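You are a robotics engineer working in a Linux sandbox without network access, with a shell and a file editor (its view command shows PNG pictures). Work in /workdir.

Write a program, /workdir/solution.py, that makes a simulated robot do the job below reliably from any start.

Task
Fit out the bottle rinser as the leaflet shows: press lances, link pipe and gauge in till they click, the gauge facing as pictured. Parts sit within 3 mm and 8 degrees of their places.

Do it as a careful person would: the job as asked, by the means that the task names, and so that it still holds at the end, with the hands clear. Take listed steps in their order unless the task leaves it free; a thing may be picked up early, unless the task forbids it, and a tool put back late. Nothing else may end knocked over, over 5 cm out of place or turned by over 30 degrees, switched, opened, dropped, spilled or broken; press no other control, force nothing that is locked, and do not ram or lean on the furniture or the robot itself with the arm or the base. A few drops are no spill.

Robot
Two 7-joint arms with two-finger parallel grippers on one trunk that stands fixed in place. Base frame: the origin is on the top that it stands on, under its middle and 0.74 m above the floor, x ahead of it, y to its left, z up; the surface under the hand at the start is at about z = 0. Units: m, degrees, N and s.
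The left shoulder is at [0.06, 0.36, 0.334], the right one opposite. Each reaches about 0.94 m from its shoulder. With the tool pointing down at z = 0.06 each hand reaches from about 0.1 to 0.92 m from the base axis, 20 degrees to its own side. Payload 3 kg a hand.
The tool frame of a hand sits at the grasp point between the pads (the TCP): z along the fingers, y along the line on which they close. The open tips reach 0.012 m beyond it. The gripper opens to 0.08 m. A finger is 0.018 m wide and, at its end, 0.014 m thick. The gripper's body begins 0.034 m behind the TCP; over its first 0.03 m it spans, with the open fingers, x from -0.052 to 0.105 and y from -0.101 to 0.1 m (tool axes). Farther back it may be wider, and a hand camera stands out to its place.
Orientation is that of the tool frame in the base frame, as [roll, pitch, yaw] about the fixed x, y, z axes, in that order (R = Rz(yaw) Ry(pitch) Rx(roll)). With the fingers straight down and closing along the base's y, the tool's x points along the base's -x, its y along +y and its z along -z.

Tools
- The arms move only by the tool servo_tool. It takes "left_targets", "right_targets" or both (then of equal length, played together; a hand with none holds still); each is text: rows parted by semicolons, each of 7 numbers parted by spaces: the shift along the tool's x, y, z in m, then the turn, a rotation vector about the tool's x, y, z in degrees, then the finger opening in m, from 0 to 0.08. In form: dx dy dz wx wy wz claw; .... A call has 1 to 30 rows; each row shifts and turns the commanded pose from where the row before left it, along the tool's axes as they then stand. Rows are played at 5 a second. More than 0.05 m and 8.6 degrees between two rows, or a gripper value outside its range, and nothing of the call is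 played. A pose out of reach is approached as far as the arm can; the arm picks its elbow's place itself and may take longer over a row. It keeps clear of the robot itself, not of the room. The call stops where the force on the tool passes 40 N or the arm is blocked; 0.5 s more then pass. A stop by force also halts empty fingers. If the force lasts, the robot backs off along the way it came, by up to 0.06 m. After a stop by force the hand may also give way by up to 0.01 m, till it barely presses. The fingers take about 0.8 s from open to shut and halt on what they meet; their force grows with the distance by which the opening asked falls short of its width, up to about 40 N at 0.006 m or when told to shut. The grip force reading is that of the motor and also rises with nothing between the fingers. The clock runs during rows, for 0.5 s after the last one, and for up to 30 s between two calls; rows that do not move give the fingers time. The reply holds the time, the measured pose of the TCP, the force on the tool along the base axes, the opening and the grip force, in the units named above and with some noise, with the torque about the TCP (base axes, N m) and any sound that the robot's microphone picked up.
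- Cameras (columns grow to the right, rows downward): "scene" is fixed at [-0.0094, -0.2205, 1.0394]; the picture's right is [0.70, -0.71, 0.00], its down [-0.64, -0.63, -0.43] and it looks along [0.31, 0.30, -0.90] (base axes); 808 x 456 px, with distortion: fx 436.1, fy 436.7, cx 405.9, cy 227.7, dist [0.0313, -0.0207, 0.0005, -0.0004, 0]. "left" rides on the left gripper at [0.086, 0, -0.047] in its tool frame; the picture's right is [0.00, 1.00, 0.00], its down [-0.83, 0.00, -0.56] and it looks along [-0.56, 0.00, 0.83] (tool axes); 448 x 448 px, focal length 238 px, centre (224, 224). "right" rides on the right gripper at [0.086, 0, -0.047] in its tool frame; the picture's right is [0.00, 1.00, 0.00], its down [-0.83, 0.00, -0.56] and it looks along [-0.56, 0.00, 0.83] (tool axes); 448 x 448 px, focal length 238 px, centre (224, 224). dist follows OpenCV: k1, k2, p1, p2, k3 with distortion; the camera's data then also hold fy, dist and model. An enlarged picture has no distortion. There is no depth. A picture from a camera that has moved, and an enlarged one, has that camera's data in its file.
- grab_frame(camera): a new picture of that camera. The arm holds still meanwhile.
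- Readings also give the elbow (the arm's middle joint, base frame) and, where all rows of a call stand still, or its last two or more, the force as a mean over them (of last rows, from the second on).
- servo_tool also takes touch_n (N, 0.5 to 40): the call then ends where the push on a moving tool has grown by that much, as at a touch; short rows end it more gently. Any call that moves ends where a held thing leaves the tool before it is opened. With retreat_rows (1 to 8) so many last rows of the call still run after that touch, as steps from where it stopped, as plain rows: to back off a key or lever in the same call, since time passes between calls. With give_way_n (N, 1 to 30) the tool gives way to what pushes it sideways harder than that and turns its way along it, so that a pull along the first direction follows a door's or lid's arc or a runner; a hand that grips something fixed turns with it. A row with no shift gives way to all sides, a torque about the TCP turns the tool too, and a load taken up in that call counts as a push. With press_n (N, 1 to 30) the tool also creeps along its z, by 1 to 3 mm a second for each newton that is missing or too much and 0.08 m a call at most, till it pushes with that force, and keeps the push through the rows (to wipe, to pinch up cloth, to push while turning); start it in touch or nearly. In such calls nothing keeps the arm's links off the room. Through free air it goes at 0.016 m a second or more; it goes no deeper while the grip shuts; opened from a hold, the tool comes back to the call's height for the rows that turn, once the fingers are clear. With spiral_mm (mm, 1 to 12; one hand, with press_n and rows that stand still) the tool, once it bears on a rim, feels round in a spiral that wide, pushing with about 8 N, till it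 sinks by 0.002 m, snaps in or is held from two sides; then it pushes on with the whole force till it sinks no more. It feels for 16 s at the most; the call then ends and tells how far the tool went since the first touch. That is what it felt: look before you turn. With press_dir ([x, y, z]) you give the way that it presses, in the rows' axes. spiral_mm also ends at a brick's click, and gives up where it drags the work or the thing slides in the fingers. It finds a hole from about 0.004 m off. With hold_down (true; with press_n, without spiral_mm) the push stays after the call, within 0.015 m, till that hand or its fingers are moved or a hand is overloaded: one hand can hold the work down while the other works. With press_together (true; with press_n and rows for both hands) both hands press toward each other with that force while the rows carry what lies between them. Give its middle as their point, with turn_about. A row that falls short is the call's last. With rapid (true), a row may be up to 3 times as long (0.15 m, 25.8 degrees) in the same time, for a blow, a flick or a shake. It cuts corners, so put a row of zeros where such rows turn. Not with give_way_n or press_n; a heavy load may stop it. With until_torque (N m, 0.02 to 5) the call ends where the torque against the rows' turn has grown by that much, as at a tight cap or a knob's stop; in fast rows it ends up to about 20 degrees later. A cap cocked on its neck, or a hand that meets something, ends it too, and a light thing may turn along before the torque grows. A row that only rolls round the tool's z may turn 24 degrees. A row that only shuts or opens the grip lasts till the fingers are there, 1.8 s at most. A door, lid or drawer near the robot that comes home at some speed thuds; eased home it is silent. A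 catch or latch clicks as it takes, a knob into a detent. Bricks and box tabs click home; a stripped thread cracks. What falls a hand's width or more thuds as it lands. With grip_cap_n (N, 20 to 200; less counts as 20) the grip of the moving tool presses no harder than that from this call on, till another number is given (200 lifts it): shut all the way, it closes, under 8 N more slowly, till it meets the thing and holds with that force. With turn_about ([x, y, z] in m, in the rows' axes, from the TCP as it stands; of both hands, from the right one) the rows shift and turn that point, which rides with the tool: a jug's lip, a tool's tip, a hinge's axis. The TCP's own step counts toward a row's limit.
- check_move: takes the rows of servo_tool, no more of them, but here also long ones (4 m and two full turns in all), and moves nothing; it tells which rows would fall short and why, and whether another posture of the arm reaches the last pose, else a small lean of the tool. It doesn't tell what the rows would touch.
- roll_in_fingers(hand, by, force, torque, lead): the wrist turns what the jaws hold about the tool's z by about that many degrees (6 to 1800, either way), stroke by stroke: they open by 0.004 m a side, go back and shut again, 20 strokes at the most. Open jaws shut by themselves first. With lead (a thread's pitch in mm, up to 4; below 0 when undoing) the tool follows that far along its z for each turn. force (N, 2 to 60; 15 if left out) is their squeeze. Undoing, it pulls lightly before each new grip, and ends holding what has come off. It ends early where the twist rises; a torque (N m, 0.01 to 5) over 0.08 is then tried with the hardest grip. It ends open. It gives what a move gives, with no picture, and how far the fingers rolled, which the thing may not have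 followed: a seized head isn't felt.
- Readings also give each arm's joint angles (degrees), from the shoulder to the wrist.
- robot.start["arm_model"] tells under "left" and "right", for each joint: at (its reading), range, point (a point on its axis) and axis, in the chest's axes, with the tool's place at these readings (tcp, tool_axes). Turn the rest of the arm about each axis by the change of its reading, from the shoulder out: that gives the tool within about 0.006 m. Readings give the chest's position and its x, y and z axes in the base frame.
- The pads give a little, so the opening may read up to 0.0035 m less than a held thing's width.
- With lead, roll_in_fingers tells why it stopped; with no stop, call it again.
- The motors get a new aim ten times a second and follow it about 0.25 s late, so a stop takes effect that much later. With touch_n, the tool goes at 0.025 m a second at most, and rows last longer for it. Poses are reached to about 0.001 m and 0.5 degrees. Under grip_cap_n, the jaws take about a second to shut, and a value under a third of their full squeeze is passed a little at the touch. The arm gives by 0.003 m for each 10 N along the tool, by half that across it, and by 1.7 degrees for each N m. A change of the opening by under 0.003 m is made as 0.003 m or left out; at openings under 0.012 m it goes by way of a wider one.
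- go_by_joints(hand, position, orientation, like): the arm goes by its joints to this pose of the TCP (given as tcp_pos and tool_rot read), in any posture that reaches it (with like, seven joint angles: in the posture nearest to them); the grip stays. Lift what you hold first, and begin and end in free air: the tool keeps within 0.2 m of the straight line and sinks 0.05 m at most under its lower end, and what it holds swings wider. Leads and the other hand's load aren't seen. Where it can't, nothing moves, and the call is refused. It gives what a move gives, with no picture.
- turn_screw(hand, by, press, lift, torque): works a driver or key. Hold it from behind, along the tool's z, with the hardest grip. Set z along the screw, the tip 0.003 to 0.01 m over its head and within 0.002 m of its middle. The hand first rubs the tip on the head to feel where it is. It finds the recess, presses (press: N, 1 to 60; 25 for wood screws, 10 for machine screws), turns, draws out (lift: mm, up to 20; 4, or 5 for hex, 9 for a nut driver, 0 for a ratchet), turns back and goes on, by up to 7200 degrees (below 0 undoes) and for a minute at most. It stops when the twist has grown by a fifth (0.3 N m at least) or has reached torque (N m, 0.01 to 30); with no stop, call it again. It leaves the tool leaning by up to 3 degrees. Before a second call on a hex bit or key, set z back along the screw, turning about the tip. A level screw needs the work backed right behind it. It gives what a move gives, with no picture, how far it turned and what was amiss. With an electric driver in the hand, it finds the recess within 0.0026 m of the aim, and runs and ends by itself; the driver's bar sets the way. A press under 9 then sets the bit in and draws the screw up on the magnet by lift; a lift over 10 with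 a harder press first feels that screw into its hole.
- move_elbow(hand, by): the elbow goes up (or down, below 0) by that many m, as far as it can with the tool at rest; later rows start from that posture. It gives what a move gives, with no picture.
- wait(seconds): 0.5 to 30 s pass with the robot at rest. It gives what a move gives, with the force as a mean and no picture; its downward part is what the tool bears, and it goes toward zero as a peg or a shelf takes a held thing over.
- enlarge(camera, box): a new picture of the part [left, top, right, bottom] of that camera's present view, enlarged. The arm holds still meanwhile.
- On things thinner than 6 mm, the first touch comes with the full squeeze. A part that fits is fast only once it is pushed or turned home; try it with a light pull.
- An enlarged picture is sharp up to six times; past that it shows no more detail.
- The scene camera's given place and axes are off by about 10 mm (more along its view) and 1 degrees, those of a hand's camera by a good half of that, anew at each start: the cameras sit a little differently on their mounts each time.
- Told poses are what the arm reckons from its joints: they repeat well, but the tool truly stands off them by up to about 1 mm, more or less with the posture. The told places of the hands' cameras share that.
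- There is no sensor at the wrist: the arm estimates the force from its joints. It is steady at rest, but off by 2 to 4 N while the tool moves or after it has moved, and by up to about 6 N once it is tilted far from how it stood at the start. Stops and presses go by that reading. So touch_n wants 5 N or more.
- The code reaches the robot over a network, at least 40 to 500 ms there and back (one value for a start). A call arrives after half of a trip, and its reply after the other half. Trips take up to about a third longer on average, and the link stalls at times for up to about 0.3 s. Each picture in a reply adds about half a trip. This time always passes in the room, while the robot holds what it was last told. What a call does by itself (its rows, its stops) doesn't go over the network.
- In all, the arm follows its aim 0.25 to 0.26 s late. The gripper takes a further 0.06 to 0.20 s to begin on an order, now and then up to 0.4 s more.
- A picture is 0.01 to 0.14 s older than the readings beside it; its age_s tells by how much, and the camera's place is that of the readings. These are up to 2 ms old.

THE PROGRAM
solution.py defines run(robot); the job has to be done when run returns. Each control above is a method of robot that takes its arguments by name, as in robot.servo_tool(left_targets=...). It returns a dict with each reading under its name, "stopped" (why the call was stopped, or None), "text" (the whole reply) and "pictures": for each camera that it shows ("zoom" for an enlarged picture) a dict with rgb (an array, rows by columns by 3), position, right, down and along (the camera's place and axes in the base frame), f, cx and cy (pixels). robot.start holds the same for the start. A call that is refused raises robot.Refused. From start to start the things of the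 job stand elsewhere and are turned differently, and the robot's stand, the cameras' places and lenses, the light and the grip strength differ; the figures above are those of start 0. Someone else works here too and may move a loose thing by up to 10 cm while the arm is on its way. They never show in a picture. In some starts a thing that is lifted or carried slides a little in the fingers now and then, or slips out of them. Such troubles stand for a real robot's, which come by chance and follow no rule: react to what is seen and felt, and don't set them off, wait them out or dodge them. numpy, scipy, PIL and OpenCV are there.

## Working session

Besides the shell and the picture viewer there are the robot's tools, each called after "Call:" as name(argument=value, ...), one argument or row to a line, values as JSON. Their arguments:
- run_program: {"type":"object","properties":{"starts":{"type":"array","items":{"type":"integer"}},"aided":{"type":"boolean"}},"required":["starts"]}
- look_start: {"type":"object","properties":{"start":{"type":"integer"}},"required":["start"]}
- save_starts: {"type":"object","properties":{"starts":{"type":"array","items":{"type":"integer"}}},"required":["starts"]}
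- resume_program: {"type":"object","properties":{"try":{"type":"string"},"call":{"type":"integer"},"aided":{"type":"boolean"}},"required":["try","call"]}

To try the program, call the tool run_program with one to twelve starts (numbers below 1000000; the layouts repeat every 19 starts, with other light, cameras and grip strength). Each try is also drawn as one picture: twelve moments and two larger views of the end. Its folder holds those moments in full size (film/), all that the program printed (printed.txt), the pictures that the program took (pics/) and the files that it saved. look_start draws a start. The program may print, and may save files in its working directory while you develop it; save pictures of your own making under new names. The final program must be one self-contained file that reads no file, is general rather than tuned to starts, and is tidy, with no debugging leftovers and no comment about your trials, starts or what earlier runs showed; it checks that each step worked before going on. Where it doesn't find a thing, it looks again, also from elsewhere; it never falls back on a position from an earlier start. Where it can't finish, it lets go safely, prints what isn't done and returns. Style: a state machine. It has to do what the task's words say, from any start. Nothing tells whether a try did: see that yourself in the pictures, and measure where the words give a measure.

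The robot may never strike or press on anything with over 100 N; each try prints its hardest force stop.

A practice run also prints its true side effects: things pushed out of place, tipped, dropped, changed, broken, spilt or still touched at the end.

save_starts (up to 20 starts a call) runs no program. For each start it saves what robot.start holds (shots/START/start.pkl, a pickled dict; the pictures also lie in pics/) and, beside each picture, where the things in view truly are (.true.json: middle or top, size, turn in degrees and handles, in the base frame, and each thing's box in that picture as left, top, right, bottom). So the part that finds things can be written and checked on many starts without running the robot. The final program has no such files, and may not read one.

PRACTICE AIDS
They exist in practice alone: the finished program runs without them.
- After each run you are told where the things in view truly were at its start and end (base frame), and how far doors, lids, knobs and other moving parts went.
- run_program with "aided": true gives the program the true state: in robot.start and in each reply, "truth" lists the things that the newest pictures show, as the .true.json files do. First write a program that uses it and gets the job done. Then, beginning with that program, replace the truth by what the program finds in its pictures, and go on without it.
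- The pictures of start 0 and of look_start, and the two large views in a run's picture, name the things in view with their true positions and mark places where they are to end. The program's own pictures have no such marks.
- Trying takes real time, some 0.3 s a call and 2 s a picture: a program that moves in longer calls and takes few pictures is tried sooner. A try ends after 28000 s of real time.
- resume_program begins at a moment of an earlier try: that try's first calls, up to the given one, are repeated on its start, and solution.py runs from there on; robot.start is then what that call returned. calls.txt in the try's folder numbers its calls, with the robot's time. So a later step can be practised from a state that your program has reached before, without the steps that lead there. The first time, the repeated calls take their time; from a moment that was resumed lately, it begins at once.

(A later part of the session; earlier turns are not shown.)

```bash
cd /workdir && ls -la . src dev && wc -l src/*.py && cat src/a_base.py src/b_shapes.py
```

```text
.:
total 92
drwxr-xr-x  8 agent agent  4096 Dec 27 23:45 .
drwxr-xr-x 22 root  root   4096 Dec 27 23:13 ..
drwxr-xr-x  2 agent agent  4096 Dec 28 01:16 dev
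-rw-r--r--  1 agent agent   540 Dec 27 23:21 mont.py
-rw-r--r--  1 agent agent   595 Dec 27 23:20 montage.py
drwxr-xr-x  2 agent agent  4096 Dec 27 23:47 pics
drwxr-xr-x 20 agent agent  4096 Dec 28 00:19 runs
drwxr-xr-x 21 agent agent  4096 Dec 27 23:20 shots
-rw-r--r--  1 agent agent 52209 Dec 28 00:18 solution.py
drwxr-xr-x  2 agent agent  4096 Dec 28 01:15 src
drwxr-xr-x  3 agent agent  4096 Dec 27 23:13 start0

dev:
total 8364
drwxr-xr-x 2 agent agent    4096 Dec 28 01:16 .
drwxr-xr-x 8 agent agent    4096 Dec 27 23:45 ..
-rw-r--r-- 1 agent agent    1176 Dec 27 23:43 cal1.py
-rw-r--r-- 1 agent agent    1157 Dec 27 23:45 cal2.py
-rw-r--r-- 1 agent agent     620 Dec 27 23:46 cal3.py
-rw-r--r-- 1 agent agent    2097 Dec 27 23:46 cal4.py
-rw-r--r-- 1 agent agent    3264 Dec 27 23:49 cal5.py
-rw-r--r-- 1 agent agent    2521 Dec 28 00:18 collect.py
-rw-r--r-- 1 agent agent    3084 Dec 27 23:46 dv.py
-rw-r--r-- 1 agent agent    2670 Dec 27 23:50 e1.py
-rw-r--r-- 1 agent agent    1307 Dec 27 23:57 handm.py
-rw-r--r-- 1 agent agent     971 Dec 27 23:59 k1.py
-rw-r--r-- 1 agent agent     469 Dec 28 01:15 lay.py
-rw-r--r-- 1 agent agent    9722 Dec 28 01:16 lay0.pkl
-rw-r--r-- 1 agent agent    9722 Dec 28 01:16 lay1.pkl
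-rw-r--r-- 1 agent agent    1059 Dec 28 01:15 mklay.py
-rw-r--r-- 1 agent agent    1446 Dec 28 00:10 panm.py
-rw-r--r-- 1 agent agent 8444484 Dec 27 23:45 res.pkl
-rw-r--r-- 1 agent agent    1172 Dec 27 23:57 room.py
-rw-r--r-- 1 agent agent     460 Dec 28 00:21 sv.py
-rw-r--r-- 1 agent agent     657 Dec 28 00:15 t0.py
-rw-r--r-- 1 agent agent     436 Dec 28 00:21 t1.py
-rw-r--r-- 1 agent agent     854 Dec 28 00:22 t2.py
-rw-r--r-- 1 agent agent    2186 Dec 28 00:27 t3.py
-rw-r--r-- 1 agent agent     342 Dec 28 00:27 t4.py
-rw-r--r-- 1 agent agent    3219 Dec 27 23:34 xlib.py

src:
total 88
drwxr-xr-x 2 agent agent  4096 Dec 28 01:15 .
drwxr-xr-x 8 agent agent  4096 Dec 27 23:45 ..
-rw-r--r-- 1 agent agent  3070 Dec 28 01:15 a_base.py
-rw-r--r-- 1 agent agent 10044 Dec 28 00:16 b_shapes.py
-rw-r--r-- 1 agent agent 10195 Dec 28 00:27 c_vision.py
-rw-r--r-- 1 agent agent  8551 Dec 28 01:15 d_models.py
-rw-r--r-- 1 agent agent  3730 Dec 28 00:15 e_kin.py
-rw-r--r-- 1 agent agent  1973 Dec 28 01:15 f_cell.py
-rw-r--r-- 1 agent agent  9904 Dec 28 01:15 g_arm.py
-rw-r--r-- 1 agent agent  4533 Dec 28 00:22 h_find.py
-rw-r--r-- 1 agent agent  8316 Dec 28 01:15 i_plan.py
  107 src/a_base.py
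  200 src/b_shapes.py
  184 src/c_vision.py
  161 src/d_models.py
   72 src/e_kin.py
   55 src/f_cell.py
  201 src/g_arm.py
   88 src/h_find.py
  165 src/i_plan.py
 1233 total
"""Fits out the bottle rinser as its leaflet shows.

Three lances are pressed into the back row of sockets, a neck cup is slid onto each, then the
link pipe and the gauge are pressed into the front row, the dial facing away from the cups.
Things are found by fitting their shapes to the pictures of the hand cameras. A part that lies
the wrong way for its socket is passed from one hand to the other.
"""
import collections
import functools
import heapq
import itertools
from dataclasses import dataclass, field

import cv2
import numpy as np
from scipy.ndimage import gaussian_filter1d
from scipy.optimize import least_squares
from scipy.spatial.transform import Rotation

MM = 0.001
EX, EY, EZ = np.eye(3)
HANDS = ("left", "right")


class Trouble(Exception):
    """A step didn't go as planned."""


# ---------------------------------------------------------------- poses

def unit(v):
    v = np.asarray(v, float)
    return v / (np.linalg.norm(v, axis=-1, keepdims=True) + 1e-12)


def pose(R=None, p=(0, 0, 0)):
    M = np.eye(4)
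    M[:3, :3] = np.eye(3) if R is None else R
    M[:3, 3] = p
    return M


def turn(axis, degrees):
    return cv2.Rodrigues(unit(axis) * np.radians(degrees))[0]


def axes(z, x):
    """The rotation with this z axis whose x axis is nearest to x."""
    z = unit(z)
    x = unit(np.asarray(x, float) - np.dot(x, z) * z)
    return np.column_stack([x, np.cross(z, x), z])


def inverse(M):
    return np.linalg.inv(M)


def place(M, points):
    return np.asarray(points, float) @ M[:3, :3].T + M[:3, 3]


def local(M, points):
    return (np.asarray(points, float) - M[:3, 3]) @ M[:3, :3]


def shifted(M, by):
    return pose(M[:3, :3], M[:3, 3] + by)


def backed(M, distance):
    """The tool pose drawn back along the fingers."""
    return shifted(M, -distance * M[:3, 2])


def raised(M, height):
    return shifted(M, max(0, height - M[2, 3]) * EZ)


def small(v):
    """The pose for a shift v[:3] and a rotation vector v[3:]."""
    return pose(cv2.Rodrigues(np.array(v[3:], float))[0], v[:3])


def twist(M):
    return np.r_[M[:3, 3], Rotation.from_matrix(M[:3, :3]).as_rotvec()]


def angle(a, b):
    return np.degrees(np.arccos(np.clip(np.sum(unit(a) * unit(b), -1), -1, 1)))


def apart(A, B):
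    """Distance (m) and angle (degrees) between two poses."""
    v = twist(inverse(A) @ B)
    return np.linalg.norm(v[:3]), np.degrees(np.linalg.norm(v[3:]))


def sweep(A, B, pace, turn_pace, long_way=False):
    """Poses on the straight way from A to B. The z axis swings while the tool spins about it."""
    lean, hinge = angle(A[:3, 2], B[:3, 2]), np.cross(A[:3, 2], B[:3, 2]) + 1e-9 * A[:3, 0]
    rest = (turn(hinge, lean) @ A[:3, :3]).T @ B[:3, :3]
    spin = np.degrees(np.arctan2(rest[1, 0], rest[0, 0]))
    spin -= np.copysign(360, spin) * long_way
    shift = B[:3, 3] - A[:3, 3]
    n = int(max(np.linalg.norm(shift) / pace, np.hypot(lean, spin) / turn_pace)) + 1
    return [pose(turn(hinge, lean * s) @ A[:3, :3] @ turn(EZ, spin * s), A[:3, 3] + s * shift)
            for s in np.arange(1, n + 1) / n]

# ---------------------------------------------------------------- solids (sizes given in mm)

class Turned:
    """A solid of revolution. The profile lists (radius, height, colour of the next face)
    outward along the bottom, up the side and inward along the top."""
    CELL = 0.25 * MM

    def __init__(self, profile, at=(0, 0, 0), axis=EZ):
        self.rz = np.array([p[:2] for p in profile], float) * MM
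        self.colours = [p[2] for p in profile]
        self.frame = pose(axes(axis, EX), np.array(at) * MM)
        self.edges = np.roll(self.rz, -1, 0) - self.rz
        self.normals = unit(self.edges[:, ::-1] * [1, -1])
        self.low = self.rz[:, 1].min() - 4 * MM
        size = ((self.rz.max(0) + 4 * MM - [0, self.low]) / self.CELL).astype(int)
        mask = np.zeros(size[::-1], np.uint8)
        corners = np.round((self.rz - [0, self.low]) / self.CELL * 16).astype(np.int32)
        cv2.fillPoly(mask, [corners], 1, shift=4)
        inner, outer = (cv2.distanceTransform(m, cv2.DIST_L2, 5) for m in (mask, 1 - mask))
        self.field = (outer - np.maximum(inner - 1, 0)) * self.CELL

    def distance(self, points):
        q = local(self.frame, points)
        r, z = np.hypot(q[..., 0], q[..., 1]) / self.CELL, (q[..., 2] - self.low) / self.CELL
        i, j = np.clip(z, 0, self.field.shape[0] - 1), np.minimum(r, self.field.shape[1] - 1)
        return self.field[(i + .5).astype(int), (j + .5).astype(int)] + np.hypot(z - i, r - j) * self.CELL

    def faces(self):
        return [k for k in range(len(self.rz)) if self.rz[k, 0] + self.edges[k, 0] / 2 > 0]

    def surface(self, step):
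        """Points, normals and colours all over the solid."""
        out = []
        for k in self.faces():
            n = max(1, round(np.linalg.norm(self.edges[k]) / step))
            for r, z in self.rz[k] + np.outer((np.arange(n) + .5) / n, self.edges[k]):
                ring = circle(max(6, round(2 * np.pi * r / step)))
                out.append((place(self.frame, ring * r + z * EZ),
                            (ring * self.normals[k, 0] + self.normals[k, 1] * EZ) @ self.frame[:3, :3].T,
                            [self.colours[k]] * len(ring)))
        return out

    def outline(self, eye, step):
        """Points of the edges seen from eye: place, tangent, outward normal, colour inside."""
        eye = local(self.frame, eye)
        out = []
        for k, (r, z) in enumerate(self.rz):
            if r == 0 or not (self.colours[k] and self.colours[k - 1]):
                continue
            ring = circle(max(10, round(2 * np.pi * r / step)))
            points = ring * r + z * EZ
            before, after = (ring * n[0] + n[1] * EZ for n in self.normals[[k - 1, k]])
            sees_before, sees_after = (np.sum(n * (eye - points), 1) > 0 for n in (before, after))
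            bend = self.edges[k - 1, 0] * self.edges[k, 1] - self.edges[k - 1, 1] * self.edges[k, 0]
            rim = (sees_before != sees_after) & (bend > 0)
            marked = self.colours[k] != self.colours[k - 1]
            crease = sees_before & sees_after & (marked or self.normals[k - 1] @ self.normals[k] < 0.2)
            colour = np.where(crease, "", np.where(sees_before, self.colours[k - 1], self.colours[k]))
            keep = rim | crease
            out.append((points[keep], np.cross(EZ, ring[keep]), (before + after)[keep], colour[keep]))
        for k in self.faces():
            (nr, nz), (r, z) = self.normals[k], self.rz[k]
            n = round(np.linalg.norm(self.edges[k]) / step)
            if nr < 0.1 or n == 0 or not self.colours[k]:
                continue
            cosine = (nr * r + nz * (z - eye[2])) / (nr * np.hypot(*eye[:2]) + 1e-12)
            for side in (-1, 1) if abs(cosine) < 0.98 else ():
                a = np.arctan2(eye[1], eye[0]) + side * np.arccos(cosine)
                plane = np.array([[np.cos(a), np.sin(a), 0], EZ])
                points = (self.rz[k] + np.outer((np.arange(n) + .5) / n, self.edges[k])) @ plane
                out.append((points, np.tile(unit(self.edges[k]) @ plane, (n, 1)),
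                            np.tile(self.normals[k] @ plane, (n, 1)), [self.colours[k]] * n))
        R = self.frame[:3, :3]
        return [(place(self.frame, p), t @ R.T, n @ R.T, c) for p, t, n, c in out]


class Tube:
    """A bent pipe along a path."""

    def __init__(self, path, radius, colour):
        self.path, self.radius, self.colour = np.array(path, float) * MM, radius * MM, colour

    def distance(self, points):
        best = np.inf
        for a, b in zip(self.path, self.path[1:]):
            share = np.clip((points - a) @ (b - a) / (np.sum((b - a) ** 2) + 1e-12), 0, 1)
            best = np.minimum(best, np.linalg.norm(points - a - share[..., None] * (b - a), axis=-1))
        return best - self.radius

    def spine(self, step):
        run = np.r_[0, np.cumsum(np.linalg.norm(np.diff(self.path, axis=0), axis=1))]
        n = round(run[-1] / step)
        at = (np.arange(n) + .5) / n * run[-1]
        back, middle, ahead = (np.column_stack([np.interp(at + d, run, c) for c in self.path.T])
                               for d in (-MM, 0, MM))
        return middle, unit(ahead - back)

    def surface(self, step):
        middle, along = self.spine(step)
        first = unit(np.cross(along, EY))
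        normals = [c * first + s * np.cross(along, first)
                   for c, s, _ in circle(max(6, round(2 * np.pi * self.radius / step)))]
        return [(middle + self.radius * n, n, [self.colour] * len(n)) for n in normals]

    def outline(self, eye, step):
        middle, along = self.spine(step)
        toward = (eye - middle) - np.sum((eye - middle) * along, 1)[:, None] * along
        cosine = np.minimum(self.radius / np.linalg.norm(toward, axis=1), 1)[:, None]
        sideways = np.sqrt(1 - cosine ** 2) * np.cross(along, unit(toward))
        normals = [cosine * unit(toward) + side * sideways for side in (-1, 1)]
        return [(middle + self.radius * n, along, n, [self.colour] * len(n)) for n in normals]


class Block:
    """A box. The upper edges of one that has a colour are used for fitting."""

    def __init__(self, x, y, z, colour=""):
        spans = np.array([x, y, z], float) * MM
        self.middle, self.half, self.colour = spans.mean(1), np.ptp(spans, axis=1) / 2, colour

    def distance(self, points):
        q = np.abs(points - self.middle) - self.half
        return np.linalg.norm(np.maximum(q, 0), axis=-1) + np.minimum(q.max(-1), 0)

    def surface(self, step):
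        grid = np.array(list(itertools.product(
            *(np.linspace(-1, 1, int(np.ceil(2 * h / step)) + 1) for h in self.half))))
        grid = grid[np.abs(grid).max(1) == 1]
        flat = np.sum(np.abs(grid) == 1, 1) == 1
        return [(self.middle + grid * self.half, unit(np.trunc(grid)), np.where(flat, self.colour, ""))]

    def outline(self, eye, step):
        out = []
        for way, side in itertools.product((0, 1), (-1, 1)) if self.colour else ():
            along, outward = np.eye(3)[way], side * np.eye(3)[1 - way]
            run = np.arange(2 * MM - self.half[way], self.half[way] - 2 * MM, step)
            points = self.middle + (outward + EZ) * self.half + np.outer(run, along)
            out.append((points, *(np.tile(v, (len(run), 1)) for v in (along, outward + EZ)), [""] * len(run)))
        return out


def circle(n):
    a = np.arange(n) * 2 * np.pi / n
    return np.column_stack([np.cos(a), np.sin(a), np.zeros(n)])


def joined(pieces):
    return [np.concatenate(column) for column in zip(*pieces)]


class Shape:
    """A union of solids."""

    def __init__(self, *solids, step=3 * MM):
        self.solids = solids
        points, normals, colours = joined([p for s in solids for p in s.surface(step)])
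        outer = self.distance(points) > -0.5 * MM
        self.points, self.normals, self.colours = points[outer], normals[outer], colours[outer]
        self.palette = np.unique(self.colours)
        self.middle = (self.points.min(0) + self.points.max(0)) / 2
        self.radius = np.linalg.norm(self.points - self.middle, axis=1).max() + step / 2

    def distance(self, points):
        return np.min([s.distance(points) for s in self.solids], axis=0)

    def hides(self, points, eye, grown=-0.3 * MM):
        """Which of the points lie behind this shape as seen from eye."""
        way = unit(eye - points)
        nearest = np.sum((self.middle - points) * way, 1)
        at = np.maximum(nearest - self.radius, MM)
        end = np.minimum(nearest + self.radius, np.linalg.norm(eye - points, axis=1))
        passes = np.linalg.norm(points + nearest[:, None] * way - self.middle, axis=1) < self.radius
        hidden, open_rays = np.zeros(len(points), bool), np.flatnonzero(passes & (at < end))
        while len(open_rays):
            gap = self.distance(points[open_rays] + at[open_rays, None] * way[open_rays]) - grown
            hidden[open_rays[gap < 0]] = True
            at[open_rays] += np.maximum(gap, 1.5 * MM)
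            open_rays = open_rays[(gap >= 0) & (at[open_rays] < end[open_rays])]
        return hidden

    def outline(self, eye, step):
        columns = joined([p for s in self.solids for p in s.outline(eye, step)])
        seen = ~self.hides(columns[0], eye) & (self.distance(columns[0]) > -0.3 * MM)
        return [c[seen] for c in columns]



def gaps(shape, poses, obstacles, enough):
    """For each pose of the shape, the least distance to the obstacles, up to enough."""
    poses = np.array(poses)
    least = np.full(len(poses), float(enough))
    for other, M in obstacles:
        probe, solid, relative = shape, other, inverse(M) @ poses
        if other.radius < shape.radius:
            probe, solid, relative = other, shape, inverse(relative)
        bound = solid.distance(relative[:, :3] @ np.r_[probe.middle, 1]) - probe.radius
        for k in np.flatnonzero((bound < least) & (least > 0)):
            least[k] = min(least[k], solid.distance(place(relative[k], probe.points)).min())
    return least
```

```bash
cd /workdir && cat src/c_vision.py src/d_models.py
```

```text
# ---------------------------------------------------------------- pictures

class View:
    """A picture of a hand camera. Its place follows the camera's present calibration."""
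    BINS = 8

    def __init__(self, picture, tool, mount, blockers=()):
        self.f, self.centre = picture["f"], np.array([picture["cx"], picture["cy"]]) - 0.5
        self.tool, self.mount, self.blockers = tool, mount, list(blockers)
        self.image = cv2.GaussianBlur(picture["rgb"].astype(np.float32), (0, 0), 0.7)
        self.tints = tints(self.image)
        self.responses = {}

    @property
    def camera(self):
        return self.tool @ self.mount

    def project(self, points):
        q = local(self.camera, points)
        depth = np.maximum(q[..., 2], MM)
        return q[..., :2] / depth[..., None] * self.f + self.centre, depth

    def within(self, pixels, margin=2):
        return np.all((pixels > margin) & (pixels < np.array(self.image.shape[1::-1]) - 1 - margin), -1)

    def shows(self, points, others=()):
        """Which points are in the picture and not behind a hand or one of the other things."""
        seen = self.within(self.project(points)[0])
        for shape, M, grown in self.blockers + [(s, M, -0.3 * MM) for s, M in others]:
            seen[seen] = ~shape.hides(local(M, points[seen]), local(M, self.camera[:3, 3]), grown)
        return seen

    def edges_of(self, shape, M, step, others=()):
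        """The shape's visible edges: points (its frame), pixels, outward normals, colours."""
        points, tangents, normals, colours = shape.outline(local(M, self.camera[:3, 3]), step)
        pixels = self.project(place(M, points))[0]
        along, out = (self.project(place(M, points + 0.1 * MM * d))[0] - pixels for d in (tangents, normals))
        across = unit(along[:, ::-1] * [1, -1])
        across *= np.where(np.sum(across * out, 1) < 0, -1, 1)[:, None]
        seen = self.shows(place(M, points), others)
        return points[seen], pixels[seen], across[seen], colours[seen]

    def faces_of(self, shape, M):
        """For each colour, pixels of the shape's faces that are turned to the camera."""
        facing = np.sum(shape.normals * unit(local(M, self.camera[:3, 3]) - shape.points), 1) > 0.5
        points = {colour: shape.points[facing & (shape.colours == colour)] for colour in shape.palette}
        return {colour: self.project(place(M, p[::len(p) // 40 + 1]))[0] for colour, p in points.items() if len(p)}

    def response(self, spread):
        """For each direction, how clearly an edge of that direction passes within spread pixels."""
        if spread not in self.responses:
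            gx, gy = (cv2.Sobel(np.log(self.image + 25), cv2.CV_32F, *d) / 8 for d in ((1, 0), (0, 1)))
            xx, xy, yy = (np.sum(a * b, 2) for a, b in ((gx, gx), (gx, gy), (gy, gy)))
            strength, way = np.sqrt(xx + yy), 0.5 * np.arctan2(2 * xy, xx - yy)
            clear = strength ** 2 / (strength ** 2 + max(0.03, 3 * np.median(strength)) ** 2)
            clear *= strength / (cv2.dilate(strength, np.ones((3, 3))) + 1e-6)
            disc = cv2.getStructuringElement(cv2.MORPH_ELLIPSE, (2 * spread + 1,) * 2)
            self.responses[spread] = np.array(
                [cv2.dilate(clear * np.cos(way - np.pi * k / self.BINS) ** 12, disc) for k in range(self.BINS)],
                np.float16)
        return self.responses[spread]

    def nearest_edges(self, pixels, across, colours, reach):
        """Offsets (pixels) along the normals to the likeliest edges, and how clear those are."""
        pace = max(0.5, reach / 16)
        offsets = np.arange(-np.ceil(reach / pace) - 5, np.ceil(reach / pace) + 6) * pace
        line = pixels[:, None] + offsets[:, None] * across[:, None]
        along = (across[:, ::-1] * [1, -1])[:, None] * 1.5

        def sample(image):
            return sum(cv2.remap(image, (line + k * along).astype(np.float32), None, cv2.INTER_LINEAR,
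                                 borderMode=cv2.BORDER_REPLICATE) for k in (-1, 0, 1)) / 3

        profile = sample(self.image)
        slope = np.linalg.norm(gaussian_filter1d(profile, max(1, 0.7 / pace), axis=1, order=1), axis=2) / pace
        clear = slope / (slope + 0.03 * (profile.mean(2) + 25))
        merit = clear * np.exp(-0.5 * (offsets / reach) ** 2)
        for colour in VIVID:
            rows = colours == colour
            if rows.any():
                tint, k = sample(self.tints[colour])[rows], max(1, round(2 / pace))
                merit[rows] *= 0.4 + 0.6 * np.clip(np.roll(tint, k, 1) - np.roll(tint, -k, 1), -0.5, 1)
        peaks = (slope >= np.roll(slope, 1, 1)) & (slope > np.roll(slope, -1, 1)) & (np.abs(offsets) <= reach)
        best, rows = np.argmax(merit * peaks, 1).clip(1, len(offsets) - 2), np.arange(len(pixels))
        a, b, c = (slope[rows, best + k] for k in (-1, 0, 1))
        found = offsets[best] + pace * np.clip(0.5 * (a - c) / (a - 2 * b + c - 1e-9), -0.5, 0.5)
        return found, peaks[rows, best] * np.clip((clear[rows, best] - 0.25) / 0.45, 0, 1)


VIVID = ("red", "blue", "brass")


def tints(image):
    """For each colour of the parts, how well each pixel fits it, from 0 to 1."""
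    r, g, b = cv2.split(image + 6)
    top, low = np.maximum(np.maximum(r, g), b), np.minimum(np.minimum(r, g), b)

    def ramp(v, zero, one):
        return np.clip((v - zero) / (one - zero), 0, 1).astype(np.float32)

    teal = ramp(1 - r / np.minimum(g, b), 0.12, 0.25) * ramp(b / g, 1.45, 1.25) * ramp(b / g, 0.6, 0.75)
    plain = ramp(1 - low / top, 0.55, 0.35) * (1 - teal)
    return {"red": ramp(1 - np.maximum(g, b) / r, 0.35, 0.55) * ramp((g - b) / r, 0.25, 0.15),
            "blue": ramp(b / g, 1.25, 1.5) * ramp(1 - r / b, 0.35, 0.5),
            "brass": ramp(1 - b / np.minimum(r, g), 0.3, 0.5) * ramp(g / r, 0.4, 0.55),
            "teal": teal, "white": plain, "black": plain, "dial": plain}


def agreement(view, shape, M, shifts, spread, others=()):
    """How well the edges and colours of the view fit the shape at M moved by each of the shifts."""
    anchor = place(M, shape.middle)
    centre, depth = view.project(anchor)
    moves = view.project(anchor + shifts)[0] - centre

    def mean_of(images, layers, pixels):
        at = np.round(pixels + moves[:, None]).astype(int)
        inside = view.within(at, 0)
        at *= inside[..., None]
        return np.mean(images[layers, at[..., 1], at[..., 0]] * inside, 1, dtype=np.float32)

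    _, pixels, across, _ = view.edges_of(shape, M, min(shape.radius / 12, 6 * MM), others)
    if len(pixels) < 15:
        return np.zeros(len(shifts))
    bins = np.round(np.arctan2(across[:, 1], across[:, 0]) / np.pi * view.BINS).astype(int) % view.BINS
    edges = mean_of(view.response(int(np.clip(round(spread * view.f / depth), 1, 8))), bins, pixels)
    colours = [mean_of(view.tints[colour][None], 0, pixels)
               for colour, pixels in view.faces_of(shape, M).items() if colour in view.tints]
    return edges * (0.4 + 0.6 * np.mean(colours, 0)) if colours else edges


def fit(shape, M, views, reaches, others=(), prior=None):
    """Moves the shape till its edges lie on those of the views, looking for them within the reaches (mm).

    Each view may slide a little, as the place of its camera isn't exact. prior is (expected pose,
    frame, tolerances of the six freedoms in that frame). Gives the pose and a score from 0 to 1."""
    slides, met = np.zeros((len(views), 2)), 0.0
    for reach in np.array(reaches) * MM:
        matches, play = [], []
        for k, view in enumerate(views):
            scale = view.f / view.project(place(M, shape.middle))[1]
            play += [0.2 * MM * scale + 0.0015 * view.f] * 2
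            points, pixels, across, colours = view.edges_of(shape, M, max(MM, 3 / scale, reach / 2), others)
            if len(points) > 5:
                pixels, span = pixels + slides[k], max(2.0, reach * scale)
                found, clear = view.nearest_edges(pixels, across, colours, span)
                matches.append((k, points, pixels + found[:, None] * across, across, clear, span,
                                max(1.0, 0.3 * MM * scale)))
        if not matches:
            return M, 0.0
        for squeeze in (1.0, 0.7, 0.5, 0.4):
            frame, hits = prior[1] if prior else pose(p=place(M, shape.middle)), []
            stiffness = np.diag(1 / np.r_[tolerances([10] * 3, [17] * 3), play] ** 2)
            pull = np.r_[np.zeros(6), -slides.ravel() / np.square(play)]
            for k, points, targets, across, clear, span, noise in matches:
                view, world = views[k], place(M, points)
                pixels, depth = view.project(world)
                miss = np.sum((targets - pixels - slides[k]) * across, 1)
                push = np.column_stack([across * view.f, -np.sum(across * (pixels - view.centre), 1)])
                push = push / depth[:, None] @ view.camera[:3, :3].T @ frame[:3, :3]
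                J = np.hstack([push, np.cross(local(frame, world), push), np.kron(np.eye(len(views))[k], across)])
                weight = clear * np.clip(1 - (miss / max(1.3 * span * squeeze, 1.5)) ** 2, 0, 1) ** 2
                weight /= max(noise, span / 3) ** 2 * 4
                stiffness += J.T @ (J * weight[:, None])
                pull += J.T @ (miss * weight)
                hits.append((np.abs(miss) < 1.5 * noise) * np.minimum(2 * clear, 1))
            if prior:
                stiffness[:6, :6] += np.diag(1 / np.square(prior[2]))
                pull[:6] += twist(inverse(frame) @ prior[0] @ inverse(M) @ frame) / np.square(prior[2])
            move = np.linalg.solve(stiffness, pull)
            M = frame @ small(move[:6]) @ inverse(frame) @ M
            slides += move[6:].reshape(-1, 2)
            met = np.concatenate(hits).mean()
    near = grid(*[(-1, 0, 1)] * 3)
    return M, np.sqrt(met * np.mean([agreement(view, shape, M, near, 0.5 * MM, others).max() for view in views]))


def tolerances(millimetres, degrees):
    return np.r_[np.array(millimetres) * MM, np.radians(degrees)]


def grid(x, y, z=(0,)):
    """All shifts with these parts, given in mm."""
    return np.array(list(itertools.product(x, y, z))) * MM


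# ---------------------------------------------------------------- the hand

NOMINAL_MOUNT = pose(axes((-0.5622, 0, 0.827), EY), (0.086, 0, -0.047))
FULL_OPENING = 0.08


@functools.cache
def hand_in_mm(opening, camera):
    half = opening / 2
    solids = [Block((-20, 20), (-101, 101), (-115, -34)), Block((-53, -20), (-18, 18), (-82, -45))]
    if camera:
        solids += [Block((68, 108), (-17, 17), (-84, -38)), Block((20, 75), (-9, 9), (-102, -62)),
                   Block((-60, 45), (-60, 60), (-160, -100))]
    for side in (-1, 1):
        for width, inner, outer, length in ((9, 0, 14.5, (-6, 12)), (10, 1, 22, (-20, -6)), (11, 7, 27, (-35, -20))):
            solids.append(Block((-width, width), sorted((side * (half + inner), side * (half + outer))), length))
    return Shape(*solids, step=8 * MM)


def hand_shape(opening, camera=True):
    """The gripper in its tool frame."""
    return hand_in_mm(round(opening / MM), camera)


# ---------------------------------------------------------------- the parts

@dataclass(eq=False)
class Grasp:
    """A way to hold a part. A final grasp leaves the part free to go into its place."""
    tool: np.ndarray
    width: float
    opening: float
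    cost: float
    final: bool


def grasps(point, R, width, opening, cost=0, final=False, tilts=(0,), rolls=(0,), depths=(3,), sides=(0,)):
    """Grasps of a point (mm), with the tool rolled about its x and tilted about its y from R."""
    return [Grasp(backed(pose(R @ turn(EX, roll) @ turn(EY, tilt) @ turn(EZ, side), np.array(point) * MM), depth * MM),
                  width * MM, opening * MM, cost + abs(tilt) / 40 + (depth - depths[0]) / 10, final)
            for tilt, roll, depth, side in itertools.product(tilts, rolls, depths, sides)]


@dataclass(eq=False)
class Kind:
    """A sort of thing. Its origin is on its seat, and its z is up when it is fitted."""
    name: str
    shape: Shape
    colour: str
    mark: tuple
    rests: list
    patch: float = 0.0
    spins: int = 1
    grasps: list = ()
    lies: list = ()
    travel: float = 0.0
    clicks: bool = True

    def alike(self, M):
        """The poses that can't be told from M; the first of a round thing has its y uppermost."""
        if self.spins > 2 and abs(M[2, 2]) < 0.99:
            M = pose(axes(M[:3, 2], np.cross(EZ, M[:3, 2])), M[:3, 3])
        return [M @ pose(turn(EZ, 360 * k / self.spins)) for k in range(self.spins)]


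def headings(*rotations, pace=15):
    return [turn(EZ, yaw) @ R for R in rotations for yaw in range(0, 360, pace)]


def spigot(colour, radius, length, collar, height):
    return [(0, -length, colour), (radius - 1, -length, colour), (radius, 1 - length, colour),
            (radius, 0, colour), (collar, 0, colour), (collar, height, colour), (0, height, "")]


UPRIGHT, FROM_TOP, FROM_SIDE = np.eye(3), axes(-EZ, EX), axes(-EY, -EZ)
BOTH_SIDES, ROLLS, TILTS = (0, 180), (0, -10, 10, -20, 20), (0, -20, 20, -40, 40)

LANCE = Kind(
    "lance", colour="blue", mark=(0, 0, 8), patch=70e-6, spins=24, travel=17 * MM,
    shape=Shape(Turned([(0, -17, "steel"), (4, -17, "steel"), (5, -16, "steel"), (5, 0, "blue"), (9, 0, "blue"),
                        (9, 14.6, "blue"), (7.6, 16, "blue"), (4, 16, "steel"), (4, 70, "brass"),
                        (4, 76.5, "brass"), (1.5, 81, "brass"), (0, 81, "")])),
    lies=[turn(EX, 93)], rests=[UPRIGHT] + headings(turn(EX, 93), turn(EX, 65), turn(EX, 115), pace=10),
    grasps=grasps((0, 0, 50), FROM_TOP, 8, 30, final=True, tilts=TILTS)
    + grasps((0, 0, 8), FROM_SIDE, 18, 32, 1, tilts=TILTS, depths=(3, 6), sides=BOTH_SIDES)
    + grasps((0, 0, 27), FROM_SIDE, 8, 20, 2, tilts=TILTS, depths=(3, 7), sides=BOTH_SIDES))

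CUP = Kind(
    "neck cup", colour="white", mark=(0, 0, 20), spins=24, travel=65 * MM, clicks=False,
    shape=Shape(Turned([(r, z, "white") for r, z in ((4.5, 0), (10, 0), (10, 10), (17, 12), (25, 28), (25, 40),
                                                     (22, 40), (22, 29), (14, 15), (4.5, 15))])),
    lies=[UPRIGHT, turn(EX, 64), turn(EX, 180)],
    rests=[UPRIGHT, turn(EX, 180)] + headings(turn(EX, 64), turn(EX, 90), turn(EX, 25), pace=20),
    grasps=grasps((0, 0, 34), FROM_TOP, 50, 66, final=True, tilts=(0, -15, 15, -30, 30, -45, 45), depths=(4,))
    + grasps((0, 0, 34), FROM_TOP, 50, 66, tilts=(-65, 65, -90, 90))
    + grasps((0, 0, 5), UPRIGHT, 20, 36, 1, tilts=(0, -30, 30), depths=(7,)))

BEND = [(21.6 + 8.4 * np.cos(a), 0, 19.6 + 8.4 * np.sin(a)) for a in np.linspace(0, np.pi / 2, 6)]
LINK = Kind(
    "link pipe", colour="red", mark=(0, 0, 13), patch=350e-6, spins=2, travel=18 * MM,
    shape=Shape(Tube([(30, 0, 7)] + BEND + [(-x, y, z) for x, y, z in BEND[::-1]] + [(-30, 0, 7)], 7, "red"),
                *(Turned(spigot("red", 5, 18, 8.5, 11), at=(x, 0, 0)) for x in (-30, 30))),
    lies=[turn(EX, 94)], rests=headings(UPRIGHT, turn(EX, 92), turn(EX, 62), turn(EX, 122)),
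    grasps=grasps((0, 0, 28), FROM_TOP, 14, 26, final=True, rolls=(0, -15, 15, -25, 25, -35, 35))
    + grasps((0, 0, 28), FROM_TOP, 14, 26, 2, rolls=[s * a for a in range(55, 136, 10) for s in (-1, 1)],
             depths=(3, 7))
    + [g for x in (-30, 30) for g in grasps((x, 0, 4), FROM_SIDE, 17, 29, 1, tilts=TILTS, rolls=ROLLS,
                                            depths=(3, 5.5), sides=BOTH_SIDES)])

GAUGE = Kind(
    "gauge", colour="brass", mark=(0, 0, -2), patch=60e-6, travel=17 * MM,
    shape=Shape(Turned(spigot("brass", 4.9, 17, 7.15, 14)[:-2] + [(7.15, 14, ""), (0, 14, "")]),
                Turned([(0, -10.7, "black"), (22.3, -10.7, "black"), (24, -9, "black"), (24, 10.5, "dial"),
                        (0, 10.5, "")], at=(0, 0, 35), axis=EY)),
    lies=[turn(EX, -90), turn(EX, 90)],
    rests=headings(UPRIGHT, turn(EX, -90), turn(EX, -65), turn(EX, -115), turn(EY, 110)),
    grasps=grasps((0, 0, 50), FROM_TOP, 22, 31, final=True, tilts=(0, -15, 15), sides=BOTH_SIDES)
    + [g for R in (FROM_SIDE, turn(EZ, 180) @ FROM_SIDE)
       for g in grasps((0, 0, 1.5), R, 14.3, 28, 1, tilts=TILTS, rolls=ROLLS, depths=(3, 5), sides=BOTH_SIDES)
       + grasps((0, 0, 35), R, 48, 60, 2, tilts=(0, -20, 20), depths=(3, 6), sides=(0, -30, 30, 150, 180, 210))])


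# ---------------------------------------------------------------- the rinser and its surroundings

BACK_ROW, FRONT_ROW = [(31, y) for y in (-78, 0, 78)], [(-31, y) for y in (-30, 30, 78)]
SOCKET = [(5.25, -18, "dark"), (10.2, -18, "steel"), (10.2, 0, "steel"), (6.7, 0, "steel"), (5.25, -1.8, "dark")]
SOCKETS = Shape(*(Turned(SOCKET, at=(x, y, 0)) for x, y in BACK_ROW + FRONT_ROW))
SOCKET_HEIGHT, BOARD_HEIGHT = 54 * MM, 10 * MM

PAN = Kind(
    "rinser pan", colour="brass", mark=(-31, 57, -18), patch=400e-6, rests=headings(UPRIGHT, pace=5),
    shape=Shape(*SOCKETS.solids, Block((16, 46), (-97, 97), (-43, -18), "steel"),
                Block((-46, 16), (-45, -15), (-43, -18), "steel"), Block((-46, -16), (14, 96), (-43, -18), "brass"),
                Block((-36, -26), (96, 136), (-31, -21)), Block((-62.5, 72.5), (-125, 125), (-44, -42)),
                *(Block((x - 1, x + 1), (-125, 125), (-44, -32.5), "steel") for x in (-61.5, 71.5)),
                *(Block((-62.5, 72.5), (y - 1, y + 1), (-44, -32.5), "steel") for y in (-124, 124)), step=5 * MM))

STEPS = ([(LANCE, pose(p=(x * MM, y * MM, 0))) for x, y in BACK_ROW]
         + [(CUP, pose(p=(x * MM, y * MM, 16 * MM))) for x, y in BACK_ROW]
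         + [(LINK, pose(turn(EZ, 90), (-31 * MM, 0, 0))), (GAUGE, pose(turn(EZ, 90), (-31 * MM, 78 * MM, 0)))])

BOARD = Shape(Block((-140, 140), (-280, 280), (-10, 0), "teal"), step=20 * MM)
BOARD_UNDER_PAN = pose(p=(-25 * MM, 0, BOARD_HEIGHT - SOCKET_HEIGHT))
HOLDER, PEG = (Shape(Turned([(0, 0, ""), (r, 0, ""), (r, 15, ""), (0, 15, "")])) for r in (10, 4))
BOARD_FITTINGS = ([(HOLDER, xy) for xy in ((75, 175), (5, 230), (-65, 175), (-100, -25), (-100, -85), (-100, 60))]
                  + [(PEG, xy) for xy in ((85, -170), (7, -230), (-71, -170))])


def slab(x, y, z):
    return Shape(Block(x, y, z), step=0.1)


TABLE = slab((-1000, 1500), (-1500, 1500), (-200, 0))
UNSURVEYED = slab((-160, 160), (-400, 400), (0, 120))
LEAFLET = slab((0, 300), (-320, 320), (0, 340)), pose(turn(EY, 35), (0.148, 0, -BOARD_HEIGHT))
BACK_WALL, SHELF = slab((355, 800), (-1500, 1500), (0, 1500)), slab((255, 800), (-1500, -270), (310, 500))
SIDE_WALL = slab((-800, 800), (585, 900), (0, 1500))
SIDE_WALL_AT_NEAREST = pose(p=(0.3, -0.1, 0))
TRUNK = Shape(Block((-50, 92), (-48, 48), (0, 125)), Tube([(0, 0, 0), (0, 0, 1100)], 35, ""), step=20 * MM)
```

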